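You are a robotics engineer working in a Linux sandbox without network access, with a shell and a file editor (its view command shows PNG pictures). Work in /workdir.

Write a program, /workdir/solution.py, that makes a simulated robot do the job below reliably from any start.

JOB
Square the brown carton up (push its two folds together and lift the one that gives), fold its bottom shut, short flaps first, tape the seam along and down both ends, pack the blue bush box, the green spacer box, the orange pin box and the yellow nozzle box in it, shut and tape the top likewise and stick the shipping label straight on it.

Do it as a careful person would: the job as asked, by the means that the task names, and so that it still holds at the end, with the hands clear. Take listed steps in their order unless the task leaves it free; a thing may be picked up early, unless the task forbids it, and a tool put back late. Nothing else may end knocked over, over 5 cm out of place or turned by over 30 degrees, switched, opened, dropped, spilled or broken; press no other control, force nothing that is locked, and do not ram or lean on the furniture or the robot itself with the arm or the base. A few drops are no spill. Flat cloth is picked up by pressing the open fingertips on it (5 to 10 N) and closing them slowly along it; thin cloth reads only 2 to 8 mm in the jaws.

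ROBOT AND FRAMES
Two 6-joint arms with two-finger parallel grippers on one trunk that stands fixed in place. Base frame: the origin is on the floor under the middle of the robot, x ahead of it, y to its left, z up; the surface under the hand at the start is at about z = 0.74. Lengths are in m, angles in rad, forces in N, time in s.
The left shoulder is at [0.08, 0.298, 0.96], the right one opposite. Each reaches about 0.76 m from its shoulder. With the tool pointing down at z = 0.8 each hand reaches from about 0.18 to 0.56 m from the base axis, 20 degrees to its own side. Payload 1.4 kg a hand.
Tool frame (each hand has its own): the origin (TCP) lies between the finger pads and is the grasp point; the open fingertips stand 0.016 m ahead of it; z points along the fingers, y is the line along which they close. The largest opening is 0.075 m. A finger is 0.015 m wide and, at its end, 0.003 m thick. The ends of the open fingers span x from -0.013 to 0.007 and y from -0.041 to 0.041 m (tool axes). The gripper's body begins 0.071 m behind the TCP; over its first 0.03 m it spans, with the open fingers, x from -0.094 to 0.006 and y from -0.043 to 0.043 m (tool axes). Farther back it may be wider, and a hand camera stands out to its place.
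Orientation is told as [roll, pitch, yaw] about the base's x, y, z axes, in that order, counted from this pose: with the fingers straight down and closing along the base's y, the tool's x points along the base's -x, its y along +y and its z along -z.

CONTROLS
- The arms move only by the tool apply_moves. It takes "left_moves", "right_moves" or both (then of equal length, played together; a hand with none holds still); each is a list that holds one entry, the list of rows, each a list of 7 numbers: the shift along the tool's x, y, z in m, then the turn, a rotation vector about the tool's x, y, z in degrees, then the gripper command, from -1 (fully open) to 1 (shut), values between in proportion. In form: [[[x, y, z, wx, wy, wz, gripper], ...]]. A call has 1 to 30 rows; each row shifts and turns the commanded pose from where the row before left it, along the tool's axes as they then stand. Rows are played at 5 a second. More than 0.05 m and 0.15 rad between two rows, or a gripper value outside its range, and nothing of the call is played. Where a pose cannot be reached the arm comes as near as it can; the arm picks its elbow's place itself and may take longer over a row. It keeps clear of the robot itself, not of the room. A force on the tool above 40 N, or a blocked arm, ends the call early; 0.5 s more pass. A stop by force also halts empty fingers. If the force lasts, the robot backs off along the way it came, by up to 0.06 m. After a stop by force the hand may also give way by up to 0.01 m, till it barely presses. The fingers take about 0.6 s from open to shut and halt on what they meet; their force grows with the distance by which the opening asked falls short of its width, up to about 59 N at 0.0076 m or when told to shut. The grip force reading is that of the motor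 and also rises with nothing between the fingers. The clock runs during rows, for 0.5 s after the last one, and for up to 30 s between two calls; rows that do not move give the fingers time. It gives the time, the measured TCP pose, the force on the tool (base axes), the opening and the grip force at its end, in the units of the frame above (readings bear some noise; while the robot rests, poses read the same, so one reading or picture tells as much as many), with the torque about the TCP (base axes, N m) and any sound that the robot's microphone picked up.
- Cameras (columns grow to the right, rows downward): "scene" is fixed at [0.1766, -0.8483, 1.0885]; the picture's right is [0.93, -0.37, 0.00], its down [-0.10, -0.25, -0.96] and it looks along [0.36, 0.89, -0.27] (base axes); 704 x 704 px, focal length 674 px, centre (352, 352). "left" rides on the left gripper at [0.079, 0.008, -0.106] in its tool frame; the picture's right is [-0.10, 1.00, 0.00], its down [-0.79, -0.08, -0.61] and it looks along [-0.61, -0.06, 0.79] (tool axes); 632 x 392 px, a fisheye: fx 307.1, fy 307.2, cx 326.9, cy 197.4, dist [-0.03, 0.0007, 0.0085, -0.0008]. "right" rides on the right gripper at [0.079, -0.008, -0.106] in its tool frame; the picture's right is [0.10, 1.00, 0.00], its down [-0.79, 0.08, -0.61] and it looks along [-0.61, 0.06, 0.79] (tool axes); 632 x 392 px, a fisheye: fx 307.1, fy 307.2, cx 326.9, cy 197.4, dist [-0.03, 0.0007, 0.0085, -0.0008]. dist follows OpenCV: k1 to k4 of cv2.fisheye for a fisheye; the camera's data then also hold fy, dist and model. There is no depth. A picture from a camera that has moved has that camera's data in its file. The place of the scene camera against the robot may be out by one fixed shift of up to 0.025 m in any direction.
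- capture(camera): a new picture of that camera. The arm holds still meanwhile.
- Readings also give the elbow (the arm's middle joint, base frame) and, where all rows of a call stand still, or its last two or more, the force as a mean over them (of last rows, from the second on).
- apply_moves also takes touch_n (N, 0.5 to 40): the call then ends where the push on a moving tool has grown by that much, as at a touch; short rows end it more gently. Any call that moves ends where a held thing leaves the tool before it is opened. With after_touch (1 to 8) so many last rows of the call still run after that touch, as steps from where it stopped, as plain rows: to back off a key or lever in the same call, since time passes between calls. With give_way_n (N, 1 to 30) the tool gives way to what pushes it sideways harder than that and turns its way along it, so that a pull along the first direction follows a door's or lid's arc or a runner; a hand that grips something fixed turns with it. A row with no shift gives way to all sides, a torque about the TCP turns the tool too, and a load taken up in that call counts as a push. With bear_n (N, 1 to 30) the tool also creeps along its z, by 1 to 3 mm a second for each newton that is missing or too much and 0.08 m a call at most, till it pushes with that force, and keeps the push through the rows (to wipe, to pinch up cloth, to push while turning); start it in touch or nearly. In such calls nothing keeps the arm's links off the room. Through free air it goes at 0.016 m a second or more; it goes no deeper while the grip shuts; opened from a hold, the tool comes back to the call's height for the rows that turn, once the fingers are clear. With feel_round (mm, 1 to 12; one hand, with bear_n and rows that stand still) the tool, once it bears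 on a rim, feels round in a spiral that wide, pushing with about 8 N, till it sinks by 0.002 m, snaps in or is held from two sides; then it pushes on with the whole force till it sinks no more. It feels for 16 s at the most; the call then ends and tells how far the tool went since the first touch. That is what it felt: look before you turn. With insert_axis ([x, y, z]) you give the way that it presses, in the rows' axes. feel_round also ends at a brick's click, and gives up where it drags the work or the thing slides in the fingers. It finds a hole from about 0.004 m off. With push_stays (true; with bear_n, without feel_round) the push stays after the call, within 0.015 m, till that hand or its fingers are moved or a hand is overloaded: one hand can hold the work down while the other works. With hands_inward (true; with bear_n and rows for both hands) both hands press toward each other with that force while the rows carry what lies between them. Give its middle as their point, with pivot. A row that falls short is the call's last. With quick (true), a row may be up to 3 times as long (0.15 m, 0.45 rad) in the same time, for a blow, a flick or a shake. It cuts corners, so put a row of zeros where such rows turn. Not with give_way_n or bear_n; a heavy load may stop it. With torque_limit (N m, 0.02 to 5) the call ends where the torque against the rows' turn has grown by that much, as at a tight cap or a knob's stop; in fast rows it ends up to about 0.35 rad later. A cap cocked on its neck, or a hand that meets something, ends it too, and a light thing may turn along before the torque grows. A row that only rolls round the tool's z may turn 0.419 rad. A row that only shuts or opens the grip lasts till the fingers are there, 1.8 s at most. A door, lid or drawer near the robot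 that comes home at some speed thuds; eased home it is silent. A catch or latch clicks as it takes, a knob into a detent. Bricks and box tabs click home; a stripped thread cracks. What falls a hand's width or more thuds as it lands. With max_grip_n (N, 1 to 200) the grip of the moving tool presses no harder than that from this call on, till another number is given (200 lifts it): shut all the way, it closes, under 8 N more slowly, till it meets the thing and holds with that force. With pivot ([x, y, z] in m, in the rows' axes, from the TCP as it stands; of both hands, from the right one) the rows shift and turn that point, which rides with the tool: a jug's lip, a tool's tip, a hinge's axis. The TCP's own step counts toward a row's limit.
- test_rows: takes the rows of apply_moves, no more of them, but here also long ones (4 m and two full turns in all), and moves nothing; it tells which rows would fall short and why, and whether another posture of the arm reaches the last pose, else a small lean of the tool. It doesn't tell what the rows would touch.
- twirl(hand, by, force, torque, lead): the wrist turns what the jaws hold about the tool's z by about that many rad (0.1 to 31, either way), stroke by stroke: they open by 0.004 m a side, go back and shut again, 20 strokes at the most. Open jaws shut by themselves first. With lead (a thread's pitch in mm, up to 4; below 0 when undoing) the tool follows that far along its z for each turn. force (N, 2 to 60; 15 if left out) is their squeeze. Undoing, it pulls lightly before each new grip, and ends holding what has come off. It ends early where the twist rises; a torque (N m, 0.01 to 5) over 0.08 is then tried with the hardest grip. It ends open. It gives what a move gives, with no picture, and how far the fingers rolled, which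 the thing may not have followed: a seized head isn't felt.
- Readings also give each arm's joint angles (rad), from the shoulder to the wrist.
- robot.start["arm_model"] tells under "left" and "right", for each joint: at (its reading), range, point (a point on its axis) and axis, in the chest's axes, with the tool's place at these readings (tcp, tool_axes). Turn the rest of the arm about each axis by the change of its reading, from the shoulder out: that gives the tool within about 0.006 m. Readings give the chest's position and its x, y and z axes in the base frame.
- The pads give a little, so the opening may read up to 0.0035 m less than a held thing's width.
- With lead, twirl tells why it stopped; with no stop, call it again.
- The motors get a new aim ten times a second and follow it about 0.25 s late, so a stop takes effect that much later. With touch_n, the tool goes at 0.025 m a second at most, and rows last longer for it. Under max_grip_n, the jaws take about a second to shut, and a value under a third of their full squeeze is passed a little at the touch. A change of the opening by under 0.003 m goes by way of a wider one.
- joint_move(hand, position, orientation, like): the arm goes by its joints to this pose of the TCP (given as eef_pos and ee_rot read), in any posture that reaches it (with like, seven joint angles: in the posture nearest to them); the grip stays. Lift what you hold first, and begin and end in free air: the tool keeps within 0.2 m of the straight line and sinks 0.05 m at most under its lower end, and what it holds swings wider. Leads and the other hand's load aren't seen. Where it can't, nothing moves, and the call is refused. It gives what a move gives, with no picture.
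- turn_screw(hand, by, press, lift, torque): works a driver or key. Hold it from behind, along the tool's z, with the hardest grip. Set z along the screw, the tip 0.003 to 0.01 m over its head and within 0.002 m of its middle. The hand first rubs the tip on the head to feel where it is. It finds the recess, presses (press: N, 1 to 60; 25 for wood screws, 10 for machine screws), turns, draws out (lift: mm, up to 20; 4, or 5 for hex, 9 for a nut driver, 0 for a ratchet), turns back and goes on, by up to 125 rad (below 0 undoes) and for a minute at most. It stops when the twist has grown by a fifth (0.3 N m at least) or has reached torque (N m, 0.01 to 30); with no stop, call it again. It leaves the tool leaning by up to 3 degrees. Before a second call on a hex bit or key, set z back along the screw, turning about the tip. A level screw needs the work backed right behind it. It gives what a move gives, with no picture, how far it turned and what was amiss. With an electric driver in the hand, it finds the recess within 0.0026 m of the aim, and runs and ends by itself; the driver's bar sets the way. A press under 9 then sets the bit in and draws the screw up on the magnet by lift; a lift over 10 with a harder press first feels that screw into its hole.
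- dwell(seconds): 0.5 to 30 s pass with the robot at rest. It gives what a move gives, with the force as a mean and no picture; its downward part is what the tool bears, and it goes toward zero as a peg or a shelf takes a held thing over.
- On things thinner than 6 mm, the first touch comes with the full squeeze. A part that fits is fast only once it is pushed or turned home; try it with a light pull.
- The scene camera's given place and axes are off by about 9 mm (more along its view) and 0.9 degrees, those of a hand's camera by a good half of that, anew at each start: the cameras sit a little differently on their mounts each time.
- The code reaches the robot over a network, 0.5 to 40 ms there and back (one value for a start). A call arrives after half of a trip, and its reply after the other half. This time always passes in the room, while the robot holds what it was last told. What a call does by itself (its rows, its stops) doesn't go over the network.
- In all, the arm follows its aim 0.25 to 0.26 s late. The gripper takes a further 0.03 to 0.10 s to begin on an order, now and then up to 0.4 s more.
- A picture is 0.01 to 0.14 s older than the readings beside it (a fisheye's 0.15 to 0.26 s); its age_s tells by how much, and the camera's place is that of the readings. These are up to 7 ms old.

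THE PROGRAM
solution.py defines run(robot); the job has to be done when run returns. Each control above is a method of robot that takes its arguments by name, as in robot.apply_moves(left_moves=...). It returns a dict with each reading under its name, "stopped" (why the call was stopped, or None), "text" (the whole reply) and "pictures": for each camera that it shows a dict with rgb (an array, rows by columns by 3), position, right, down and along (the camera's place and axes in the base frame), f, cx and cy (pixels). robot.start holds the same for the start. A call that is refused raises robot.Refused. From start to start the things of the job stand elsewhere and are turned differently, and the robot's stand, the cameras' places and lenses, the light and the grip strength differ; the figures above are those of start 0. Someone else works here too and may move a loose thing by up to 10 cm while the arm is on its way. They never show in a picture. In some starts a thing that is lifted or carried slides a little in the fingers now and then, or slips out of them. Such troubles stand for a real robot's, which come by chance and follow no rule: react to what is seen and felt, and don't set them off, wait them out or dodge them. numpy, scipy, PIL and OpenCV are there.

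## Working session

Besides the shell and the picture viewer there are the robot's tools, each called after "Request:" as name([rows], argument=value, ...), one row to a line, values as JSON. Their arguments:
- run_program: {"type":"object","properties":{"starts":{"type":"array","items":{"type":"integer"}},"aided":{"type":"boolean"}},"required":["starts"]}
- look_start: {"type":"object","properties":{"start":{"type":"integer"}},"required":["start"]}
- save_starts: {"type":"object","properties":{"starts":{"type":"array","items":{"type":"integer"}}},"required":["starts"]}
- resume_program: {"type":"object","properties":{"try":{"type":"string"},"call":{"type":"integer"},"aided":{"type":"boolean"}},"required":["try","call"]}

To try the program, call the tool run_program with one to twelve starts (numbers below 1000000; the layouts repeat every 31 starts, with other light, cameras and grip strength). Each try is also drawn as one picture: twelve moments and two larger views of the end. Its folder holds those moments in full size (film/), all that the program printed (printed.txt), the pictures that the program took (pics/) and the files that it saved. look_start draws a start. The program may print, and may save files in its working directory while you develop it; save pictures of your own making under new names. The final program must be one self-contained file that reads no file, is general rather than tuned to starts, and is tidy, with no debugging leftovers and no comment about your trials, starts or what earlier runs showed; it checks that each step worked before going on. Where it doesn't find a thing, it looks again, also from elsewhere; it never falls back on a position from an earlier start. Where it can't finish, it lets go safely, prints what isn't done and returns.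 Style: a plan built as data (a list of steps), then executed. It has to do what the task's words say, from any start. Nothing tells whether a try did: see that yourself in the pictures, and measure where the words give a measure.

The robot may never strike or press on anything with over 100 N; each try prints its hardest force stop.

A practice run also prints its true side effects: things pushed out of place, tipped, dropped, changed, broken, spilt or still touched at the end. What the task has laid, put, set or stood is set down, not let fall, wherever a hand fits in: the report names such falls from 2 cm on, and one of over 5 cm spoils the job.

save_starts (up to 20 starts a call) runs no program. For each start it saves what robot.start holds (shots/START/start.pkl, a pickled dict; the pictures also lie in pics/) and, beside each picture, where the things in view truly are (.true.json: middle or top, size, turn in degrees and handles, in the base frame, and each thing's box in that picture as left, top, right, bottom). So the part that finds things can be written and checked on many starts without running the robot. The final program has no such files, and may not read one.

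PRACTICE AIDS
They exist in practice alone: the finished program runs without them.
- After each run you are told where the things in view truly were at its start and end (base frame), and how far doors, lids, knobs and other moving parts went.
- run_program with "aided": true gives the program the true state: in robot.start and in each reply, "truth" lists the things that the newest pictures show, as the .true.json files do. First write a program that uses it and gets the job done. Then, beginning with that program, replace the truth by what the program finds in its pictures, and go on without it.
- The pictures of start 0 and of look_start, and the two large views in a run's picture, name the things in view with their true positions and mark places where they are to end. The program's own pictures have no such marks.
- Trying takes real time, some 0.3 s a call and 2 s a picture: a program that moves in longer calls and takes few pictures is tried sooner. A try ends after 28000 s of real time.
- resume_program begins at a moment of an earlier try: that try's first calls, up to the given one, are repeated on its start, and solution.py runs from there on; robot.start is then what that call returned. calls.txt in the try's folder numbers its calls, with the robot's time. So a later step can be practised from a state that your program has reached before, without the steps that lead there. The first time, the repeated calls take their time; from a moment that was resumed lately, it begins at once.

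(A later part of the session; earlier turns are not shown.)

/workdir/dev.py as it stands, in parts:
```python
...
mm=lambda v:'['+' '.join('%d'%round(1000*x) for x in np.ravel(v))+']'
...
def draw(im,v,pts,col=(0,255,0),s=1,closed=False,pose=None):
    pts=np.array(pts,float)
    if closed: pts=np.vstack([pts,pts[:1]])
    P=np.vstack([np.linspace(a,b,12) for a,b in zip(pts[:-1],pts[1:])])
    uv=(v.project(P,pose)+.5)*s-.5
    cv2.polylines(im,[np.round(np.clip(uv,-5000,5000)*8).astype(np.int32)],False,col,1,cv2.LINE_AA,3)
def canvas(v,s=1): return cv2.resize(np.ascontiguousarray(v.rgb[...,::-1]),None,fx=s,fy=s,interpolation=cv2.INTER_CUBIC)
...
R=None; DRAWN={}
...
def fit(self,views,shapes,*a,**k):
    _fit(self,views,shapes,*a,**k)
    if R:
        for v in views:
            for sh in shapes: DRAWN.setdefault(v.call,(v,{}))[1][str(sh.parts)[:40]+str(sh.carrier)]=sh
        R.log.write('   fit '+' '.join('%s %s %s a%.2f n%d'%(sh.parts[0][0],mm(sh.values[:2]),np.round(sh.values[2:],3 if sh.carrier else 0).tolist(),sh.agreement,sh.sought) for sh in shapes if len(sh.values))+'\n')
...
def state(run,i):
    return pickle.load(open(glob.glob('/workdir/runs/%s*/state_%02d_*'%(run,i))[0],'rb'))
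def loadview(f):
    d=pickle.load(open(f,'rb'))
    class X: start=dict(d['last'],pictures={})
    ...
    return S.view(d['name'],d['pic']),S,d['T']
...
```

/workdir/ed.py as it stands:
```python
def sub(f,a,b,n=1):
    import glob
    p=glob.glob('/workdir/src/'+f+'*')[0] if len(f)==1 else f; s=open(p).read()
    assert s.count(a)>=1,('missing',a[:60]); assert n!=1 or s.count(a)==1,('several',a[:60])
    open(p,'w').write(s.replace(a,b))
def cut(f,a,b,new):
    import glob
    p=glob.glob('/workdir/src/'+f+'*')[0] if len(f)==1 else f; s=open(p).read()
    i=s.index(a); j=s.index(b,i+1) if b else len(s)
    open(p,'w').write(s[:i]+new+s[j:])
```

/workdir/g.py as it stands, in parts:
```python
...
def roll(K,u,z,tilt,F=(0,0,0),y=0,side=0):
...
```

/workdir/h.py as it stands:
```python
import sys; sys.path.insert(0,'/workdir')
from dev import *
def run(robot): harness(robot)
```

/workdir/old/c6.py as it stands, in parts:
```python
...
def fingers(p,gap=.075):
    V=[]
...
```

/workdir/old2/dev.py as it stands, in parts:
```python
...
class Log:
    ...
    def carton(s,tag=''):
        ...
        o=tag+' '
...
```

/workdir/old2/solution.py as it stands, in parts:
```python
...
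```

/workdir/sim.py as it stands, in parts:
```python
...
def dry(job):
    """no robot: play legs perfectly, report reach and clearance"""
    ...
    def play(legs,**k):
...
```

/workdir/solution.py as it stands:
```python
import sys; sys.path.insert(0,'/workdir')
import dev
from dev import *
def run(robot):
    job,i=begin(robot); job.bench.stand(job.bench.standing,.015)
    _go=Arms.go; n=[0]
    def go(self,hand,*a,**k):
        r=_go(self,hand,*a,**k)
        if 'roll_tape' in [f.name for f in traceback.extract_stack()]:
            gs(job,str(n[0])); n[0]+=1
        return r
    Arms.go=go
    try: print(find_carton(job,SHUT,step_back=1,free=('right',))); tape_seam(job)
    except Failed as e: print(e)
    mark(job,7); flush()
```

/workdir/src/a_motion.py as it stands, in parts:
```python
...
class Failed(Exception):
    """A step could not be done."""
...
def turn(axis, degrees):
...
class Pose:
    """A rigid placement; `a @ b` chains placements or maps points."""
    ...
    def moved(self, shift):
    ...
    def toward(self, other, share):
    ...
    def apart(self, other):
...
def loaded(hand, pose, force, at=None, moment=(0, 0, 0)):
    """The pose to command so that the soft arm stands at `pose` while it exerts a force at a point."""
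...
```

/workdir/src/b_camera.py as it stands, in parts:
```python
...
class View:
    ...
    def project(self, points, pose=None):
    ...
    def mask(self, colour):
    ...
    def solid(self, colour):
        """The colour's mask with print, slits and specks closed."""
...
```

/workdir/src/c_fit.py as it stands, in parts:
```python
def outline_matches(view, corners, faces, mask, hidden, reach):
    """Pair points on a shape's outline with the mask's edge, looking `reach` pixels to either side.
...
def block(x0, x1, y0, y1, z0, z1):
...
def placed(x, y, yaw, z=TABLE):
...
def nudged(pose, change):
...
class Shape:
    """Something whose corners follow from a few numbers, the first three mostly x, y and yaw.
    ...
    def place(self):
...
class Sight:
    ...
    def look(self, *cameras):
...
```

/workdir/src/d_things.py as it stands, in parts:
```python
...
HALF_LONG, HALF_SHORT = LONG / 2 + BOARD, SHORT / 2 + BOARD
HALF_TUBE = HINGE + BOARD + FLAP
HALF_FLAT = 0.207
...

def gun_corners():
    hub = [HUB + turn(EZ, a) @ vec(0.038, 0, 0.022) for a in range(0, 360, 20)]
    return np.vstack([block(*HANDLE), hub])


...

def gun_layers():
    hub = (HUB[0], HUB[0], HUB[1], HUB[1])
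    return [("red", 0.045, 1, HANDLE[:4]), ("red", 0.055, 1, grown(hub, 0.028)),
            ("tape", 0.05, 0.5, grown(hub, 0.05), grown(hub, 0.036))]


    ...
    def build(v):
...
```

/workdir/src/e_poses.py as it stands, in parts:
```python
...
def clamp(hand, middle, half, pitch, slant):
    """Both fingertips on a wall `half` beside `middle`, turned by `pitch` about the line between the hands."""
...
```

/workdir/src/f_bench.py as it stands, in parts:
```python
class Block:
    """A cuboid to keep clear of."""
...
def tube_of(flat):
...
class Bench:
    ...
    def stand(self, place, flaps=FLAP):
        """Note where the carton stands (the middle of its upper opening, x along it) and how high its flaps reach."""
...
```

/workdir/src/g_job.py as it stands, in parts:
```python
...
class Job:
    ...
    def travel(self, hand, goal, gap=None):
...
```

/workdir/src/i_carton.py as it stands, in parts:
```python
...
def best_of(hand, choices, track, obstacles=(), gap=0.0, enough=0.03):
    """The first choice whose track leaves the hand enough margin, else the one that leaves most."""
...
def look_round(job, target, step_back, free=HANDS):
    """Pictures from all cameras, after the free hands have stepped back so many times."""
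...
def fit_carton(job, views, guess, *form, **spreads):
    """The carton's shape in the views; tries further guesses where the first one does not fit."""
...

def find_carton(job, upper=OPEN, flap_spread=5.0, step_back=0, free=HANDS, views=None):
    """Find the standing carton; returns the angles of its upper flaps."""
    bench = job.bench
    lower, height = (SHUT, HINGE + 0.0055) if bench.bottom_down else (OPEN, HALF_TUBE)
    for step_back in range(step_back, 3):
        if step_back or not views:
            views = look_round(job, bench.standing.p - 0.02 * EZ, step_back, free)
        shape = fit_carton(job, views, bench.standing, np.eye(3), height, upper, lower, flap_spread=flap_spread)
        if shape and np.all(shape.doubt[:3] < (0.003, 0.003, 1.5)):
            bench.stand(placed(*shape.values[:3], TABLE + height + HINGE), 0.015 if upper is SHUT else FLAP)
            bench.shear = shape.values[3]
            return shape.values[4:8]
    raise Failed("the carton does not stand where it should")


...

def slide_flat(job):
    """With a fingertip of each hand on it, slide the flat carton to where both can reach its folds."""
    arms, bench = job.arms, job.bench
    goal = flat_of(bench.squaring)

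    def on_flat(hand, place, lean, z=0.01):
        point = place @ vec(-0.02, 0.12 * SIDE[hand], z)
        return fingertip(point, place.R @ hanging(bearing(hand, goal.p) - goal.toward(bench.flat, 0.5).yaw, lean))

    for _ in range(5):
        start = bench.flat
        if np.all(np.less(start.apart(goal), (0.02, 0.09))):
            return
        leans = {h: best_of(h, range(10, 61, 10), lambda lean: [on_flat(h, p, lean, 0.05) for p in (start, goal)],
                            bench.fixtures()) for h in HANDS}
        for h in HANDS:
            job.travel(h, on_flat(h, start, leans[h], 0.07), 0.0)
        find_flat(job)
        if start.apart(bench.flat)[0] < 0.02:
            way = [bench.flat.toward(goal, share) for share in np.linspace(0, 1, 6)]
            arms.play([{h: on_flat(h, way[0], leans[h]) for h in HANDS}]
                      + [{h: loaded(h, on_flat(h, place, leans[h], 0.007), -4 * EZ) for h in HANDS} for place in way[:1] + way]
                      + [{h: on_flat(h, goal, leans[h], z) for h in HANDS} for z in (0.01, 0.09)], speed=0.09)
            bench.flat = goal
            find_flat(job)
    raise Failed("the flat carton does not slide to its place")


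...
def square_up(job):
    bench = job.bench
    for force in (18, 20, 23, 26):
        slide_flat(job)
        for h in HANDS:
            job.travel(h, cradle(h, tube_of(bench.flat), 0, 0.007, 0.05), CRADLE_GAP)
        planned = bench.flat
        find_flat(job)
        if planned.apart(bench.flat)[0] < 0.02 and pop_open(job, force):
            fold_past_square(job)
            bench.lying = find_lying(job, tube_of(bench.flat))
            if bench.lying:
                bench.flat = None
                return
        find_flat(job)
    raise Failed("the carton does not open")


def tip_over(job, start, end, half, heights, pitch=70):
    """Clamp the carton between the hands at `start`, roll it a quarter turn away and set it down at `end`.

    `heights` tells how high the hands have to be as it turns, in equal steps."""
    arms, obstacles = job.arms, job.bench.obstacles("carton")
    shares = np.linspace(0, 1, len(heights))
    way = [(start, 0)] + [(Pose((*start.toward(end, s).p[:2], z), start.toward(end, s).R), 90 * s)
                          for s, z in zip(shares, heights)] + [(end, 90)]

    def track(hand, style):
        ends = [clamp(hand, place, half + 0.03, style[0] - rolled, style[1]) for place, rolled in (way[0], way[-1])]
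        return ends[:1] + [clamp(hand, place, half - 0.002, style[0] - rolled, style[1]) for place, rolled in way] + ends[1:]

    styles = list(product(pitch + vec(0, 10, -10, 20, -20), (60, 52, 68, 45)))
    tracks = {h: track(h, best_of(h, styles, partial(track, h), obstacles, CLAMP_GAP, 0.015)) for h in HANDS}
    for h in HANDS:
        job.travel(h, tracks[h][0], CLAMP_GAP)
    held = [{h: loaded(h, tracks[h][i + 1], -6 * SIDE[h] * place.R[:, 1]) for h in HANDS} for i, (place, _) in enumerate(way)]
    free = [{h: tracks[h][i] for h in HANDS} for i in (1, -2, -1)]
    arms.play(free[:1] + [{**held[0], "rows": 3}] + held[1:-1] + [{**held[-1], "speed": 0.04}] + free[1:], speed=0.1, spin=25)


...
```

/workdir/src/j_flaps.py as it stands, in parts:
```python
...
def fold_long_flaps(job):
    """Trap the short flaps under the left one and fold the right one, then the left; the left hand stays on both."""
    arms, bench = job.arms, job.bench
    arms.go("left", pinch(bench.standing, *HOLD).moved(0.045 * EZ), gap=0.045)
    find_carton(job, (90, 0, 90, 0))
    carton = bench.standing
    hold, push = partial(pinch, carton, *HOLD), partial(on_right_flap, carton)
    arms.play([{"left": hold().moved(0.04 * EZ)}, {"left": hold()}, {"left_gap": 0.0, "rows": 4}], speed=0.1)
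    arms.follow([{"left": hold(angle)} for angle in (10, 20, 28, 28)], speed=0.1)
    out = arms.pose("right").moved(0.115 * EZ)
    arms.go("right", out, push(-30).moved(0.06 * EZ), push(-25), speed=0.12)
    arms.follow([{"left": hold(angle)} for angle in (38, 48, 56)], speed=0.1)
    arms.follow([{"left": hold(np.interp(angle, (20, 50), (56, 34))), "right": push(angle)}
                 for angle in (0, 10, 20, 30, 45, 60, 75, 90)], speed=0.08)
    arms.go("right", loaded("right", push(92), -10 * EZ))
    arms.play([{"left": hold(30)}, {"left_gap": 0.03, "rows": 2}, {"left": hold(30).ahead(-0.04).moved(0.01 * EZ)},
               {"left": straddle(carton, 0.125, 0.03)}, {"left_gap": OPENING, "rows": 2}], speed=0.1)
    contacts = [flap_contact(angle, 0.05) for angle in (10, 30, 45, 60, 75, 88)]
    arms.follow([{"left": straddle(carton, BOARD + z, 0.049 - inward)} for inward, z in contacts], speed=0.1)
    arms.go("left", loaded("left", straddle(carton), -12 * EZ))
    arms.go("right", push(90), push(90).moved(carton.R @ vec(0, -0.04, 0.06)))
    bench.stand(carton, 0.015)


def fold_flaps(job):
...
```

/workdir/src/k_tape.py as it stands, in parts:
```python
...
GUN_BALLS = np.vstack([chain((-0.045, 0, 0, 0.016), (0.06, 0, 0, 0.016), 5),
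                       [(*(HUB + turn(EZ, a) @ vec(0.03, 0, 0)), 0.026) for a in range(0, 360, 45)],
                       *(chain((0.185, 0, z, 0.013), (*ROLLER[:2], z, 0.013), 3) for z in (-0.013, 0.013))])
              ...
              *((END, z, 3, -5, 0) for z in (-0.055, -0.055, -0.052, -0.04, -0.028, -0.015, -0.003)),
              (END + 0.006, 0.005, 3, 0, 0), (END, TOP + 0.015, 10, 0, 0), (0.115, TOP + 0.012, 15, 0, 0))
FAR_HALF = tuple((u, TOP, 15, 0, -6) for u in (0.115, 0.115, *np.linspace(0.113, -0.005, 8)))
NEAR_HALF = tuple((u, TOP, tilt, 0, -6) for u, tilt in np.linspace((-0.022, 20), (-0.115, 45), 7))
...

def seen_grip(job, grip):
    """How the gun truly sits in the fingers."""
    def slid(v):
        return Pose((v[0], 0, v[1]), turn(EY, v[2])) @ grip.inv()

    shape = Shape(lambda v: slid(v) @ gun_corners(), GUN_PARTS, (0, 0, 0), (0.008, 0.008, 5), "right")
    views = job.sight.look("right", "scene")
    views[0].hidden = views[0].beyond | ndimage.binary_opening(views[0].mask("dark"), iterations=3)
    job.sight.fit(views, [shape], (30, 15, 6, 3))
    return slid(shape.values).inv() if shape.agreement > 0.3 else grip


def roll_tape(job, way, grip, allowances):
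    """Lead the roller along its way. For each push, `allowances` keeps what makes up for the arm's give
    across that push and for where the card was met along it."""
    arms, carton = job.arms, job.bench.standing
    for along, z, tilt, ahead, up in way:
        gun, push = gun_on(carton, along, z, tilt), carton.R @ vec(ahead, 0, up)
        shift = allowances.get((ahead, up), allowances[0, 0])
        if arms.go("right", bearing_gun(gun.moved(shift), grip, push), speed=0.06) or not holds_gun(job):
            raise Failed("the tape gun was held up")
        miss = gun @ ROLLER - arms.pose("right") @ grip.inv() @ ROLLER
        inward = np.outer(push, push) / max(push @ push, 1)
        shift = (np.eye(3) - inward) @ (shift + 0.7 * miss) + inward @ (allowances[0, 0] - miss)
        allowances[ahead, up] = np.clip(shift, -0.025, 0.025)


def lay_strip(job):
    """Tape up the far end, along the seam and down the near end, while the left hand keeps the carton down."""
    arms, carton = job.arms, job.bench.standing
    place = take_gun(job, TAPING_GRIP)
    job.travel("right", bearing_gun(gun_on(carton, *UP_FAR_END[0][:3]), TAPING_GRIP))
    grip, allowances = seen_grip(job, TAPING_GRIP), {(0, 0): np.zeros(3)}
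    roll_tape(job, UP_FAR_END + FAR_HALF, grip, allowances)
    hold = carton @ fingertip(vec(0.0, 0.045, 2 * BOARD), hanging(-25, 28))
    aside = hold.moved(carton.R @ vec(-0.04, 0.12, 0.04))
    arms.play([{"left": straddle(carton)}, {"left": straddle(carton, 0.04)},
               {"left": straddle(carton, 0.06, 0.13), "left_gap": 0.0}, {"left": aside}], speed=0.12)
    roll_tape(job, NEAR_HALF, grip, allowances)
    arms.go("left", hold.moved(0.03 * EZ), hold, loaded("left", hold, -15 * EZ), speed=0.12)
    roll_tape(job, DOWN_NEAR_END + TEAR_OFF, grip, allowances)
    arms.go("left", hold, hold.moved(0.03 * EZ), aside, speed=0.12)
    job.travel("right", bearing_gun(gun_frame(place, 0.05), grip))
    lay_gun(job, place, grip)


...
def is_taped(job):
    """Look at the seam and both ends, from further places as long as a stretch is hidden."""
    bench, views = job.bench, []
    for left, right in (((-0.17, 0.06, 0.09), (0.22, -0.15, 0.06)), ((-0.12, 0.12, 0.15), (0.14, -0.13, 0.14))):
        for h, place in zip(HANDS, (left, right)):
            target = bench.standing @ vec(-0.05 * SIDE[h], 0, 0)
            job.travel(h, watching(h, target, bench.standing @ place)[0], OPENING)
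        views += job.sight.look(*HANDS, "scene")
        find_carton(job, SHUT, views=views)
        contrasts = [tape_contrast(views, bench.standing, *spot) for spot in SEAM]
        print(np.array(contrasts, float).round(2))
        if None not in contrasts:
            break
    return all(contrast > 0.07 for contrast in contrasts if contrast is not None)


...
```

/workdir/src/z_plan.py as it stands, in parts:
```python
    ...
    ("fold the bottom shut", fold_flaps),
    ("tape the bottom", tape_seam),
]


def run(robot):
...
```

View /workdir/m.png

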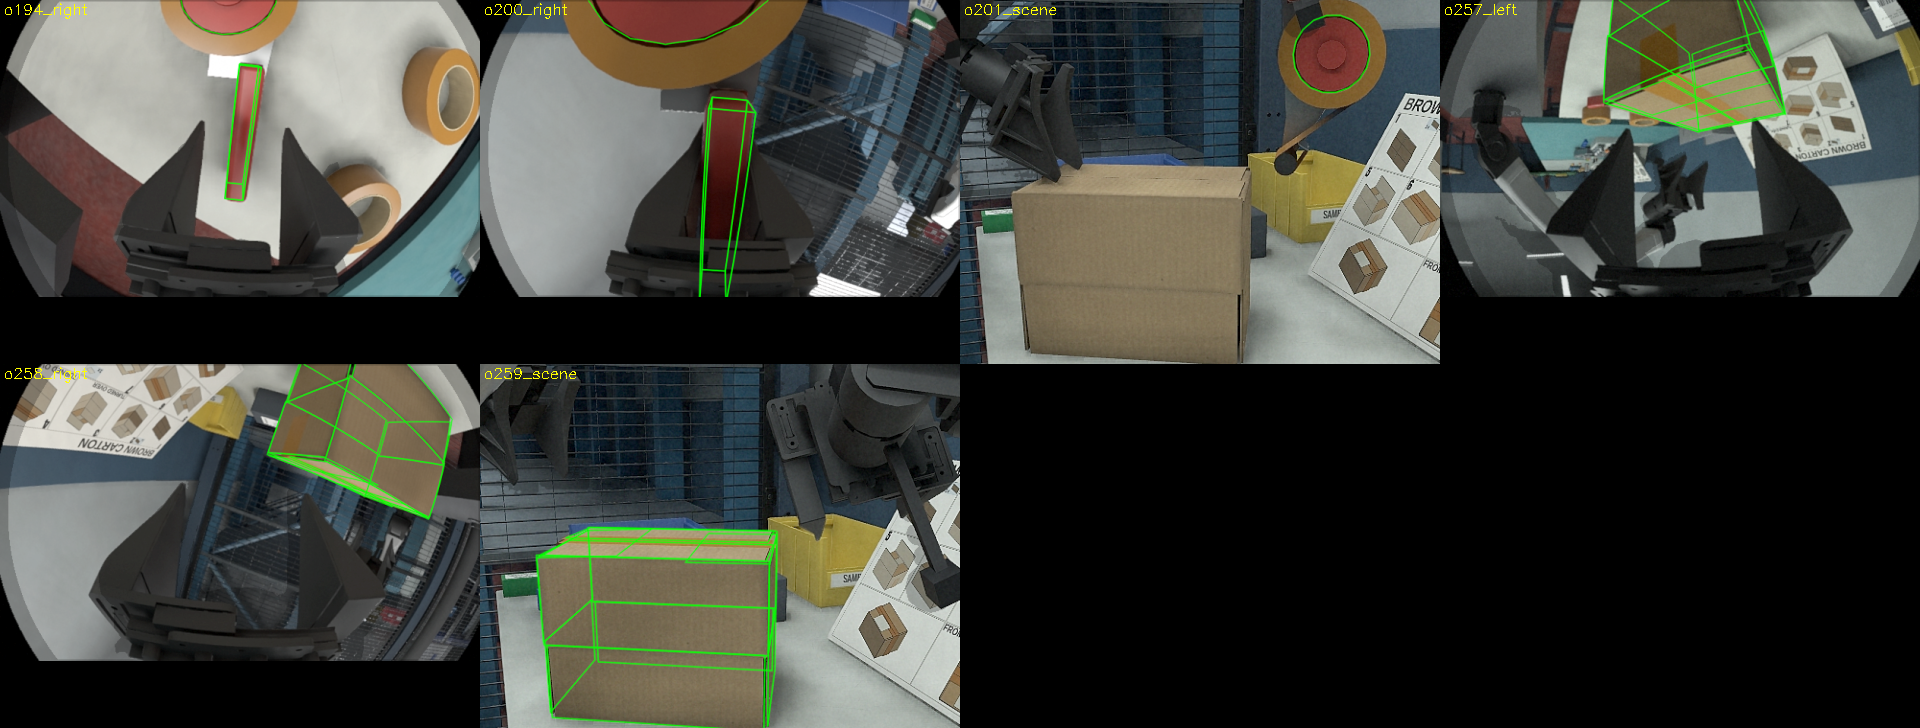

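```bash
cd /workdir; cat > p6.py <<'E'
from dev import *
import dev
items=[]
for f in sorted(glob.glob('runs/05[89]*/v*.pkl')+glob.glob('runs/061*/v*.pkl')):
    v,S,T=loadview(f)
    if 'red tape gun' not in T or v.name=='left': continue
    x=T['red tape gun']
    if x['tilt']<1:
        g=placed(*x['handles'][0][:2],x['yaw'],.769) if 'handles' in x else None
        if v.name=='scene' or g is None: continue
    else:
        if v.name=='scene' and v.call>225: continue
        g=v.tools['right']@TAPING_GRIP.inv()
    if v.name=='right': v.hidden=v.beyond|ndimage.binary_opening(v.mask('dark'),iterations=3)
    items.append((f,v,g,v.solid('red')))
def model(p):
    hub=[vec(*p[:3])+turn(EZ,a)@vec(p[3],0,0) for a in range(0,360,10)]
    return np.vstack([block(*p[4:10]),hub])
faces=BLOCK_FACES+[tuple(range(8,44))]
p=np.r_[.13,.025,.024,.038,HANDLE,np.zeros(6*len(items))]; p0=p.copy()
pose=lambda p,i:nudged(items[i][2],p[10+6*i:16+6*i])
for reach in (20,10,5,3):
    M=[outline_matches(v,pose(p,i)@model(p),faces,m,v.hidden,reach) for i,(f,v,g,m) in enumerate(items)]
    def res(p):
        C=model(p)
        return np.concatenate([np.sum((items[i][1].project(m[0]@(pose(p,i)@C))-m[2])*m[1],1) for i,m in enumerate(M)]+[p[10:]/np.tile([.001]*3+[.006]*3,len(items)),(p-p0)[:10]/.01])
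    p=least_squares(res,p,loss='soft_l1',x_scale=.001,max_nfev=10).x
    print(np.round(1000*p[:10],1),np.median(np.abs(res(p))))
for i,it in enumerate(items): print(it[0][5:],it[1].name,len(M[i][0]),M[i][3],mm(p[10+6*i:16+6*i]))
E
python3 p6.py
```

```text
[131.7  27.7  20.   37.8 -61.9  71.2 -11.   10.5  -4.4  10. ] 0.31707626090507957
[131.1  27.8  21.4  38.  -61.9  71.2 -10.6  11.    6.5  10.6] 0.23931406066681385
[130.8  27.8  21.7  37.9 -61.6  71.2 -10.4  11.   10.8  10.8] 0.2281984799684736
[130.7  27.7  22.   37.9 -61.7  71.2 -10.5  10.9  10.9  10.9] 0.2210297064824914
058_start1/v183.pkl right 136 137 [0 -4 -1 -2 -2 5]
058_start1/v190.pkl right 148 156 [-1 1 1 -1 2 -13]
058_start1/v192.pkl right 92 135 [-1 0 -1 -4 0 23]
058_start1/v194.pkl right 153 156 [-1 1 0 0 -1 -7]
058_start1/v196.pkl right 91 134 [-1 -1 -2 -6 4 20]
058_start1/v198.pkl right 152 155 [-1 1 1 0 -1 -2]
058_start1/v200.pkl right 89 132 [-1 0 -1 -5 1 23]
058_start1/v202.pkl right 151 152 [-1 1 1 0 -1 -13]
058_start1/v204.pkl right 91 134 [0 0 -1 -5 1 24]
058_start1/v207.pkl right 92 135 [-1 0 -1 -3 0 5]
059_start1/v183.pkl right 133 136 [0 -4 0 -4 0 4]
059_start1/v190.pkl right 154 156 [-2 0 1 -2 3 -9]
059_start1/v199.pkl scene 29 37 [0 0 -4 3 2 0]
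059_start1/v204.pkl scene 29 31 [1 -1 -4 -1 -3 1]
059_start1/v209.pkl scene 30 30 [1 0 -3 -1 -3 1]
059_start1/v214.pkl scene 34 51 [-2 1 -3 3 1 0]
059_start1/v219.pkl scene 34 46 [-1 1 -1 4 3 0]
059_start1/v224.pkl scene 40 54 [-2 1 0 2 4 -1]
059_start1/v260.pkl right 75 117 [0 -3 -2 -8 -4 2]
061_start1/v187.pkl right 136 136 [0 -3 -1 0 -3 2]
061_start1/v194.pkl right 154 156 [-2 1 1 -2 3 -19]
061_start1/v200.pkl right 108 121 [-1 -1 -2 -35 -1 5]
061_start1/v201.pkl scene 30 33 [0 0 -4 2 3 0]
061_start1/v258.pkl right 0 0 [0 0 0 0 0 0]
```

```bash
cd /workdir; cat > /tmp/e.py <<'E'
from ed import *
cut('d','def gun_corners','def gun_layers','''def prism(first, count):
    """The faces of a prism whose two ends have `count` corners each, numbered from `first` on."""
    one, other = first + np.arange(2 * count).reshape(2, count)
    return [tuple(one), tuple(other)] + list(zip(one, np.roll(one, 1), np.roll(other, 1), other))


def gun_corners():
    section = [(side * y, side * z) for side in (1, -1) for y, z in ((0.006, -0.016), (0.011, -0.009), (0.011, 0.009), (0.006, 0.016))]
    rings = [HUB + turn(EZ, a) @ vec(radius, 0, z) for radius, z in ((0.038, 0.023), (0.05, 0.023), (0.05, -0.023))
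             for a in range(0, 360, 15)]
    return np.array([(x, *point) for x in HANDLE[:2] for point in section] + rings)


GUN_PARTS = [("red", prism(0, 8) + [tuple(range(16, 40))]), ("tape", prism(40, 24))]


def gun_shape(values):
    corners = gun_corners()
    return Shape(lambda v: placed(*v, TABLE + GUN_HEIGHT) @ corners, GUN_PARTS, values, LOOSE)


''')
cut('/workdir/p6.py','    if v.name==\'right\': v.hidden',None,'''    if v.name!='scene': v.hidden=v.beyond|ndimage.binary_opening(v.mask('dark'),iterations=3)
    for c in ('red','tape'): masks.append(cv2.morphologyEx(v.mask(c).astype(np.uint8),cv2.MORPH_CLOSE,np.ones((7,7),np.uint8)))
    items.append((f,v,g))
def model(p):
    sec=[(s*y,s*z) for s in (1,-1) for y,z in ((p[6],-p[7]),(p[8],-p[9]),(p[8],p[9]),(p[6],p[7]))]
    rings=[vec(p[0],p[1],0)+turn(EZ,a)@vec(r,0,z) for r,z in ((p[3],p[2]),(p[10],p[11]),(p[10],p[12])) for a in range(0,360,15)]
    return np.array([(x,*q) for x in p[4:6] for q in sec]+rings)
N=13
p=np.r_[.13,.027,.023,.038,-.06,.07,.006,.016,.011,.009,.05,.023,-.023,np.zeros(6*len(items))]; p0=p.copy()
pose=lambda p,i:nudged(items[i][2],p[N+6*i:N+6+6*i])
for reach in (12,6,3):
    M=[(i,outline_matches(v,pose(p,i)@model(p),GUN_PARTS[k][1],masks[2*i+k],v.hidden,reach)) for i,(f,v,g) in enumerate(items) for k in (0,1)]
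    def res(p):
        C=model(p)
        return np.concatenate([np.sum((items[i][1].project(m[0]@(pose(p,i)@C))-m[2])*m[1],1) for i,m in M]+[p[N:]/np.tile([.002]*3+[.01]*3,len(items)),(p-p0)[:N]/.003])
    p=least_squares(res,p,loss='soft_l1',x_scale=.001,max_nfev=10).x
    print(np.round(1000*p[:N],1),np.median(np.abs(res(p))))
for i,it in enumerate(items): print(it[0][5:],it[1].name,[(len(m[0]),m[3]) for j,m in M if j==i],mm(p[N+6*i:N+6+6*i]))
ims=[]
for i in (0,2,-4,-3,-2,-1):
    v=items[i][1]; im=canvas(v); C=pose(p,i)@model(p)
    for c,F in GUN_PARTS:
        for f in F[:2]+F[-1:]: draw(im,v,C[list(f)],closed=True)
    ims.append(im[:392,:632])
cv2.imwrite('m.png',np.vstack([np.hstack(ims[:3]),np.hstack(ims[3:])]))
''')
sub('/workdir/p6.py',"items=[]","items=[];masks=[]")
sub('/workdir/p6.py',"sorted(glob.glob('runs/05[89]*/v*.pkl')+glob.glob('runs/061*/v*.pkl'))","['runs/0%d_start1/v%d.pkl'%x for x in ((58,183),(58,190),(58,192),(58,196),(59,209),(59,224),(59,215),(59,260),(59,220),(61,200),(61,201))]")
sub('/workdir/p6.py',"if 'red tape gun' not in T or v.name=='left': continue","")
E
PYTHONPATH=. python3 /tmp/e.py; python3 p6.py
```

```text
[132.4  27.8  23.   37.5 -61.1  69.    8.3  13.7  10.9  10.3  54.8  22.6 -27.5] 0.4818656484783502
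[132.6  27.4  25.2  37.5 -61.3  68.8   8.   15.9  10.8  12.3  54.7  24.8 -25.6] 0.36744894177084775
[132.1  27.5  25.5  37.8 -61.2  68.7   7.8  16.4  10.7  12.8  54.8  25.  -25.1] 0.2992748971411145
058_start1/v183.pkl right [(99, 99), (27, 67)] [-1 -5 -4 -54 -22 1]
058_start1/v190.pkl right [(116, 118), (19, 50)] [-3 1 -4 29 -10 -15]
058_start1/v192.pkl right [(88, 125), (42, 55)] [0 -1 -4 -9 -3 26]
058_start1/v196.pkl right [(87, 123), (41, 55)] [0 -2 -6 -9 0 26]
059_start1/v209.pkl scene [(20, 21), (47, 54)] [1 -1 -1 2 -9 -2]
059_start1/v224.pkl scene [(26, 28), (56, 58)] [-2 0 1 -3 2 10]
059_start1/v215.pkl left [(7, 29), (29, 44)] [0 -2 -2 -4 3 -4]
059_start1/v260.pkl right [(62, 81), (28, 49)] [0 -2 0 -26 25 63]
059_start1/v220.pkl left [(10, 29), (30, 48)] [-1 -2 -1 2 -1 0]
061_start1/v200.pkl right [(69, 78), (41, 60)] [-2 -5 1 0 4 52]
061_start1/v201.pkl scene [(20, 23), (44, 50)] [-1 -1 -2 -1 14 19]Traceback (most recent call last):
  File "/workdir/p6.py", line 34, in <module>
    v=items[i][1]; im=canvas(v); C=pose(p,i)@model(p)
                                   ~~~~^^^^^
  File "/workdir/p6.py", line 23, in <lambda>
    pose=lambda p,i:nudged(items[i][2],p[N+6*i:N+6+6*i])
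                    ~~~~~~^^^^^^^^^^^^^^^^^^^^^^^^^^^^^^
  File "/workdir/src/c_fit.py", line 52, in nudged
    return Pose(pose.p + change[:3], Rotation.from_rotvec(change[3:]).as_matrix() @ pose.R)
                ~~~~~~~^~~~~~~~~~~~
ValueError: operands could not be broadcast together with shapes (3,) (0,) 
```

View /workdir/m.png

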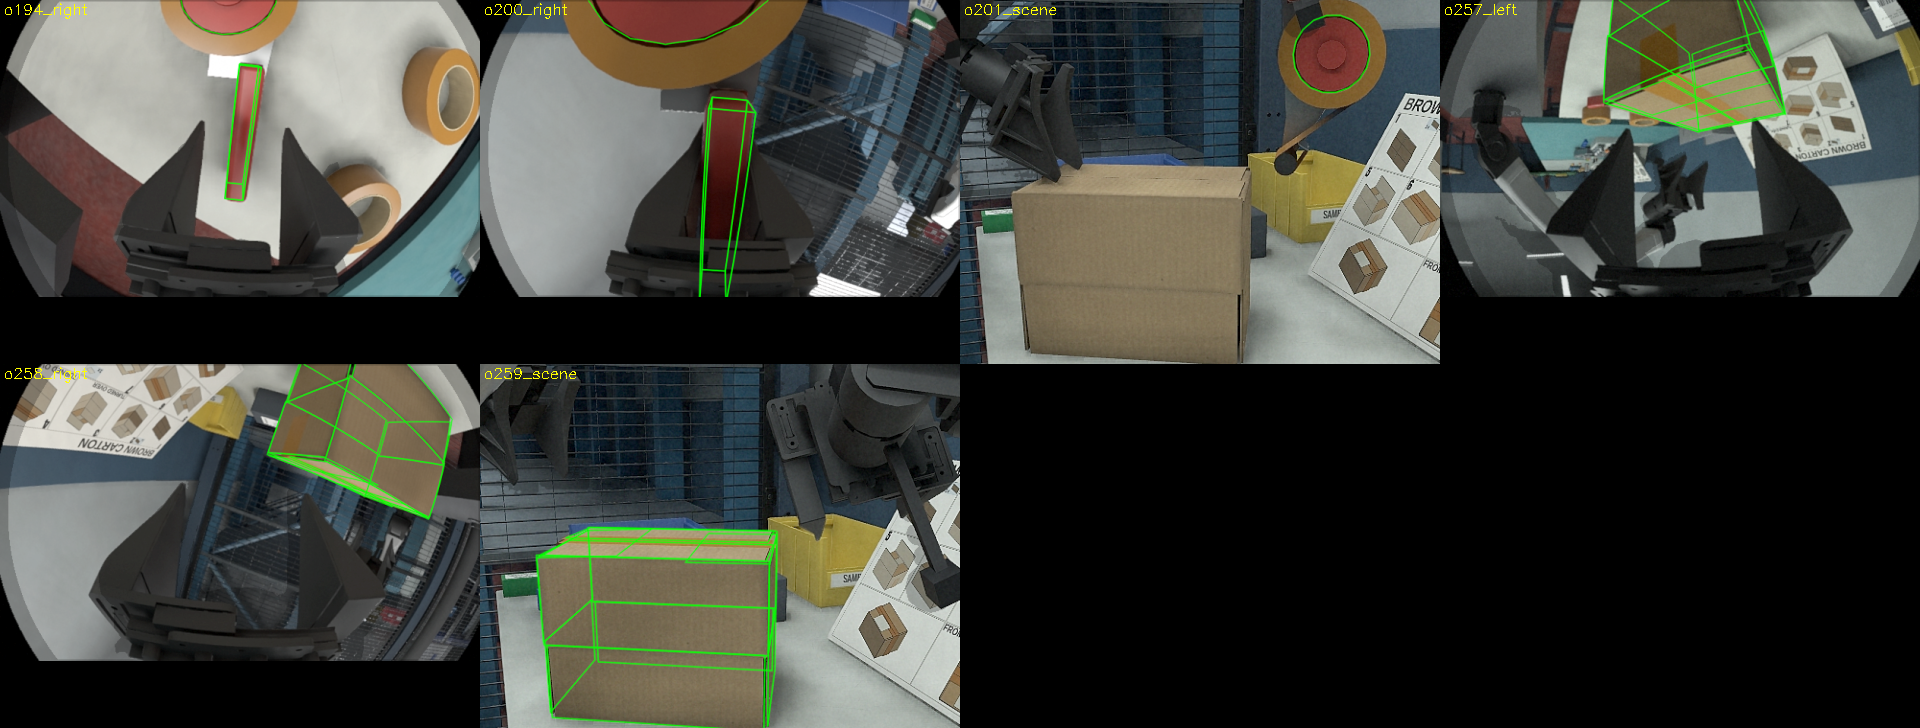

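```bash
cd /workdir; cat > /tmp/e.py <<'E'
from ed import *
sub('d','((0.006, -0.016), (0.011, -0.009), (0.011, 0.009), (0.006, 0.016))','((0.008, -0.015), (0.011, -0.011), (0.011, 0.011), (0.008, 0.015))')
sub('d','(0.05, 0.023), (0.05, -0.023)','(0.055, 0.024), (0.055, -0.024)')
sub('d','(0.038, 0.023)','(0.038, 0.024)')
cut('k','def seen_grip','def roll_tape','''def seen_grip(job, grip, views):
    """How the gun truly sits in the fingers."""
    def slid(v):
        return Pose(R=turn(EY, v[2])) @ grip.inv() @ Pose((v[0], 0, v[1]))

    corners = gun_corners()
    shape = Shape(lambda v: slid(v) @ corners, GUN_PARTS, (0, 0, 0), (0.01, 0.001, 6), "right")
    job.sight.fit(views, [shape], (30, 15, 6, 3))
    return slid(shape.values).inv() if shape.agreement > 0.4 else None


''')
sub('k','vec(0.03, 0, 0)), 0.026)','vec(0.033, 0, 0)), 0.026)')
E
PYTHONPATH=. python3 /tmp/e.py; cat > p7.py <<'E'
from dev import *
for r,c in ((58,183),(58,190),(58,192),(58,196),(61,194)):
    v,S,T=loadview('runs/0%d_start1/v%d.pkl'%(r,c)); x=T['red tape gun']; t=vec(*x['handles'][0][:2],x['yaw']); o=''
    for k in (1,2):
        s=gun_shape(t+(.005,.005,3)); s.parts=s.parts[:k]; v.play=np.zeros(6); S.fit([v],[s],(20,10,5,3)); o+=' | %s %.1f a%.2f'%(mm((s.values-t)[:2]),(s.values-t)[2],s.agreement)
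    print(c,o)
class J: pass
for a,b in ((209,210),(214,215),(219,220),(199,200)):
  for ch in ((0,0),(.01,4),(-.01,-6)):
    v,S,T=loadview('runs/059_start1/v%d.pkl'%a); w=loadview('runs/059_start1/v%d.pkl'%b)[0]; J.sight=S
    g0=(Pose(R=turn(EY,ch[1]))@TAPING_GRIP.inv()@Pose((ch[0],0,0))).inv()
    g=seen_grip(J,g0,[v,w]); print(a,ch,g and mm(TAPING_GRIP@g.inv()@ROLLER-ROLLER),end=' ')
  print()
E
python3 p7.py
```

```text
183  | [-2 -5] 0.5 a0.89 | [-3 -4] 0.6 a0.61
190  | [-3 2] -0.5 a0.89 | [-2 3] -0.3 a0.75
192  | [-5 4] 2.0 a0.91 | [-3 4] 1.9 a0.85
196  | [-3 3] 1.8 a0.91 | [-1 3] 1.7 a0.83
194  | [-2 3] -0.9 a0.90 | [-2 4] -0.7 a0.75
209 (0, 0) [4 0 -1] 209 (0.01, 4) [4 0 0] 209 (-0.01, -6) [3 0 -1] 
214 (0, 0) [4 0 4] 214 (0.01, 4) [4 0 6] 214 (-0.01, -6) [3 0 1] 
219 (0, 0) [2 0 0] 219 (0.01, 4) [2 0 1] 219 (-0.01, -6) [1 0 -2] 
199 (0, 0) [5 0 4] 199 (0.01, 4) [5 0 4] 199 (-0.01, -6) [5 0 3] 
```

```bash
cd /workdir; cat > /tmp/e.py <<'E'
from ed import *
sub('d','@ corners, GUN_PARTS, values','@ corners, GUN_PARTS[:1], values')
sub('k','def seen_grip(job, grip, views):','def seen_grip(job, grip):')
sub('k','job.sight.fit(views, [shape], (30','job.sight.fit(job.sight.look("left", "scene"), [shape], (30')
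sub('k','> 0.4 else None','> 0.4 else grip')
sub('k',''', (0.115, TOP + 0.012, 15, 0, 0))
FAR_HALF = tuple((u, TOP, 15, 0, -6) for u in (0.115, 0.115, *np.linspace(0.113, -0.005, 8)))''',''')
FAR_HALF = ((0.115, TOP + 0.012, 15, 0, 0), *((u, TOP, 15, 0, -6) for u in (0.115, 0.115, *np.linspace(0.11, -0.005, 8))))''')
sub('k','''    roll_tape(job, UP_FAR_END + FAR_HALF, grip, allowances)
''','''    roll_tape(job, UP_FAR_END, grip, allowances)
    grip = seen_grip(job, grip)
    roll_tape(job, FAR_HALF, grip, allowances)
''')
sub('k','''        print(np.array(contrasts, float).round(2))\n''','')
sub('j','''    bench.stand(carton, 0.015)
''','''    bench.stand(carton, 0.015)
    find_carton(job, SHUT, step_back=1, free=("right",))
''')
cut('i','def find_carton','def slide_flat','''def locate_carton(job, guess, form, step_back=0, free=HANDS, views=None, **spreads):
    """The shape of the carton, taken to be in the given form; None where nothing like it is seen."""
    for step_back in range(step_back, 3):
        if step_back or not views:
            views = look_round(job, vec(*guess.p[:2], TABLE + form[1] + 0.02), step_back, free)
        shape = fit_carton(job, views, guess, *form, **spreads)
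        if shape and np.all(shape.doubt[:3] < (0.003, 0.003, 1.5)):
            corners = shape.place.inv() @ shape.build(shape.values)
            job.bench.carton = Block(shape.place, np.c_[corners.min(0) - 0.003, corners.max(0) + 0.003].ravel())
            return shape
    return None


def find_carton(job, upper=OPEN, flap_spread=5.0, **looking):
    """Find the standing carton; returns the angles of its upper flaps."""
    bench = job.bench
    lower, height = (SHUT, HALF_SHUT) if bench.bottom_down else (OPEN, HALF_TUBE)
    shape = locate_carton(job, bench.standing, (np.eye(3), height, upper, lower), flap_spread=flap_spread, **looking)
    if not shape:
        raise Failed("the carton does not stand as it should")
    bench.standing, bench.shear = placed(*shape.values[:3], TABLE + height + HINGE), shape.values[3]
    return shape.values[4:8]


def find_lying(job, guess, step_back=0):
    """The opened carton on its side; None where it is not open."""
    form = (LYING, HALF_SHORT - 0.001, OPEN, OPEN)
    return locate_carton(job, guess, form, step_back, shear=8, shear_spread=20)


''')
sub('i','bench.lying = find_lying(job, tube_of(bench.flat))','bench.lying = find_lying(job, tube_of(bench.flat), 1)')
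sub('d','HALF_TUBE = HINGE + BOARD + FLAP','HALF_TUBE, HALF_SHUT = HINGE + BOARD + FLAP, HINGE + 0.0055')
cut('i','def tip_over',None,'''def tip_over(job, start, look, end, half, heights):
    """Clamp the carton between the hands at `start`, roll it a quarter turn away and set it down at `end`.

    `look` finds the start anew; `heights` tells how high the hands have to be as it turns, in equal steps."""
    arms, obstacles = job.arms, job.bench.obstacles("carton")
    styles = list(product((70, 80, 60, 90, 50, 100), (60, 52, 68, 45)))

    def track(hand, style):
        ends = [clamp(hand, place, half + 0.03, style[0] - rolled, style[1]) for place, rolled in (way[0], way[-1])]
        return ends[:1] + [clamp(hand, place, half - 0.002, style[0] - rolled, style[1]) for place, rolled in way] + ends[1:]

    for _ in range(5):
        between = zip(np.linspace(0, 1, len(heights)), heights)
        way = [(placed(*start.toward(end, s).p[:2], start.toward(end, s).yaw, z), 90 * s) for s, z in between]
        way = [(start, 0), *way, (end, 90)]
        tracks = {h: track(h, best_of(h, styles, partial(track, h), obstacles, CLAMP_GAP, 0.015)) for h in HANDS}
        for h in HANDS:
            job.travel(h, tracks[h][0], CLAMP_GAP)
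        start = look()
        if np.all(np.less(start.apart(way[0][0]), (0.012, 0.07))):
            break
    else:
        raise Failed("the carton does not keep still")
    held = [{h: loaded(h, tracks[h][i + 1], -6 * SIDE[h] * place.R[:, 1]) for h in HANDS} for i, (place, _) in enumerate(way)]
    free = [{h: tracks[h][i] for h in HANDS} for i in (1, -2, -1)]
    if arms.play(free[:1] + [{**held[0], "rows": 3}] + held[1:-1] + [{**held[-1], "speed": 0.04}] + free[1:],
                 speed=0.1, spin=25):
        raise Failed("the carton was held up as it turned")


def stand_bottom_up(job):
    bench = job.bench

    def between_walls(look=True):
        bench.lying = find_lying(job, bench.lying.place) if look else bench.lying
        if not bench.lying:
            raise Failed("the opened carton is not to be seen")
        return bench.lying.place @ Pose((0, -0.02 * sin(bench.lying.values[3]), HALF_SHORT + 0.02))

    end = placed(bench.work.p[0] + 0.03, (bench.lying.place.p[1] + bench.work.p[1]) / 2, -12, TABLE + HALF_TUBE)
    tip_over(job, between_walls(False), between_walls, end, HALF_LONG, (0.87, 0.9, 0.925, 0.93, 0.93, 0.92, 0.9))
    bench.stand(placed(*(end @ vec(-0.02, 0, 0))[:2], end.yaw - 90, TABLE + HALF_TUBE + HINGE))
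    find_carton(job, step_back=1)


def turn_over(job):
    """Roll the carton onto its far end, and on from there onto its taped bottom."""
    bench, (x, y, _) = job.bench, job.bench.work.p
    on_end, toward_top = placed(x + 0.03, y, -22, TABLE + HALF_LONG), 0.025

    def upside_down():
        find_carton(job, SHUT)
        return bench.standing.moved(-HINGE * EZ)

    def on_its_end():
        shape = locate_carton(job, bench.carton.pose, (turn(EY, 90), HALF_LONG, SHUT, OPEN))
        if not shape:
            raise Failed("the carton does not stand on its end")
        return shape.place @ Pose((-toward_top, 0, HALF_LONG))

    tip_over(job, bench.standing.moved(-HINGE * EZ), upside_down, on_end, HALF_SHORT,
             (0.89, 0.92, 0.935, 0.94, 0.93, 0.91, 0.88))
    bench.carton = Block(on_end, (-HALF_TUBE, HALF_SHUT, -HALF_SHORT, HALF_SHORT, -HALF_LONG, HALF_LONG))
    end = placed(x, y, -25, TABLE + HALF_SHUT + toward_top)
    tip_over(job, on_end @ Pose(-toward_top * EX), on_its_end, end, HALF_SHORT, (0.88, 0.9, 0.905, 0.9, 0.89, 0.865, 0.835))
    bench.bottom_down = True
    bench.stand(end.moved((HINGE - toward_top) * EZ))
    find_carton(job, step_back=1)
''')
sub('z','''tape_seam),
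''','''tape_seam),
    ("turn the carton over", turn_over),
    ("bring it to the working place again", steer),
''')
E
PYTHONPATH=. python3 /tmp/e.py; cat > s4.py <<'E'
from sim import *
job=dry(state('061',7)[0])
class S: place=placed(job.bench.work.p[0]+.03,job.bench.work.p[1],-22)
dev.locate_carton=lambda *a,**k:S
_b=best_of
def bo(h,*a,**k): r=_b(h,*a,**k); print(h,r); return r
dev.best_of=bo
turn_over(job)
E
python3 s4.py; cp h.py solution.py
```

```text
left (90, 52)
right (50, 60)
left (80, 52)
right (50, 68)
   tip_over 180 r.gun[1, 11]
```

Request:
resume_program(try="061_start1", call=260, aided=true)

```text
start 1: the program ran to its end; ended at 462 s after 24 calls; force stops 1, the hardest at 40 N; side effects: none; picture: runs/062_start1/film.png
truly, at the start (base frame, m): brown carton middle [0.4, -0.095, 0.742], turned -90.0 degrees; blue bush box middle [0.31, 0.274, 0.759], turned 6.0 degrees; brown carton inside top [0.355, -0.095, 0.828], turned -90.0 degrees; green spacer box middle [0.295, 0.195, 0.757], turned -87.0 degrees; orange pin box middle [0.35, 0.132, 0.755], turned 84.0 degrees; yellow nozzle box middle [0.468, 0.174, 0.758], turned -122.0 degrees; shipping label middle [0.57, 0.155, 0.815], turned -90.0 degrees; brown carton left bottom flap middle [0.31, -0.06, 0.749], turned to 0.0 degrees (shut 90.0, open 0.0); brown carton front bottom flap middle [0.306, -0.095, 0.742], turned to 0.0 degrees (shut 90.0, open 0.0); brown carton left wall middle [0.4, -0.06, 0.749], turned to 2.0 degrees (shut 90.0, open 0.0); brown carton back bottom flap middle [0.306, -0.265, 0.752], turned to 0.0 degrees (shut 90.0, open 0.0); brown carton back wall middle [0.4, -0.265, 0.752], turned to 178.0 degrees (shut 90.0, open 0.0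); brown carton left top flap middle [0.49, -0.06, 0.749], turned to 0.0 degrees (shut 90.0, open 0.0); brown carton front top flap middle [0.494, -0.095, 0.742], turned to 0.0 degrees (shut 90.0, open 0.0); brown carton right bottom flap middle [0.31, -0.3, 0.745], turned to -0.0 degrees (shut 90.0, open 0.0); notes bin middle [0.47, 0.365, 0.802], turned -90.0 degrees
truly, at the end (base frame, m): brown carton middle [0.36, -0.199, 0.792], turned 157.0 degrees; blue bush box middle [0.31, 0.273, 0.759], turned 12.0 degrees; green spacer box middle [0.263, 0.431, 0.757], turned -90.0 degrees; orange pin box middle [0.35, 0.132, 0.755], turned 84.0 degrees; yellow nozzle box middle [0.468, 0.174, 0.758], turned -122.0 degrees; shipping label middle [0.57, 0.155, 0.815], turned -90.0 degrees; brown carton right top flap middle [0.285, -0.071, 0.882], turned to 0.1 degrees (shut 90.0, open 0.0); brown carton back top flap middle [0.433, -0.042, 0.886], turned to 1.4 degrees (shut 90.0, open 0.0); brown carton front top flap middle [0.36, -0.198, 0.886], turned to 1.1 degrees (shut 90.0, open 0.0); brown carton right wall middle [0.285, -0.071, 0.792], turned to 91.7 degrees (shut 90.0, open 0.0); brown carton back wall middle [0.434, -0.041, 0.792], turned to 88.3 degrees (shut 90.0, open 0.0); brown carton left top flap middle [0.509, -0.168, 0.882], turned to 0.0 degrees (shut 90.0, open 0.0); label feeder middle [0.596, 0.155, 0.777], turned -90.0 degrees; brown carton front bottom flap middle [0.377, -0.159, 0.742], turned to 90.1 degrees (shut 90.0, open 0.0); brown carton left wall middle [0.509, -0.168, 0.792], turned to 91.7 degrees (shut 90.0, open 0.0); brown carton left bottom flap middle [0.47, -0.15, 0.749], turned to 94.7 degrees (shut 90.0, open 0.0)
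truly, parts that move: brown carton left bottom flap turns from 90 (shut) to 0 (open) degrees: 0 at the start, 0 to 98.8 on the way, 94.7 at the end; brown carton front bottom flap turns from 90 (shut) to 0 (open) degrees: 0 at the start, 0 to 90.3 on the way, 90.1 at the end; brown carton left wall turns from 90 (shut) to 0 (open) degrees: 2 at the start, 2 to 91.8 on the way, 91.7 at the end; brown carton back bottom flap turns from 90 (shut) to 0 (open) degrees: 0 at the start, 0 to 90.3 on the way, 90.1 at the end; brown carton back wall turns from 90 (shut) to 0 (open) degrees: 178 at the start, 88.2 to 178 on the way, 88.3 at the end; brown carton left top flap turns from 90 (shut) to 0 (open) degrees: 0 at the start, 0 to 0 on the way, 0 at the end; brown carton front top flap turns from 90 (shut) to 0 (open) degrees: 0 at the start, 0 to 5.2 on the way, 1.1 at the end; brown carton right bottom flap turns from 90 (shut) to 0 (open) degrees: -0 at the start, -0 to 90 on the way, 89.9 at the end
from 061_start1/state_07_260_395.9.pk 0.0842
  NOTE #263 t410 tip_over:172>travel:75 right hand out of reach, approached as far as the arm can: row 17 (row 17: joint 4 at its end (1 is at the shoulder); short by 0.0
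ok 7 turn_over #283 t460 c[360 -199 792] t90 fbf=90 lbf=95 rw=92
ok 8 steer #284 t462 c[360 -199 792] t90 fbf=90 lbf=95 rw=92
```

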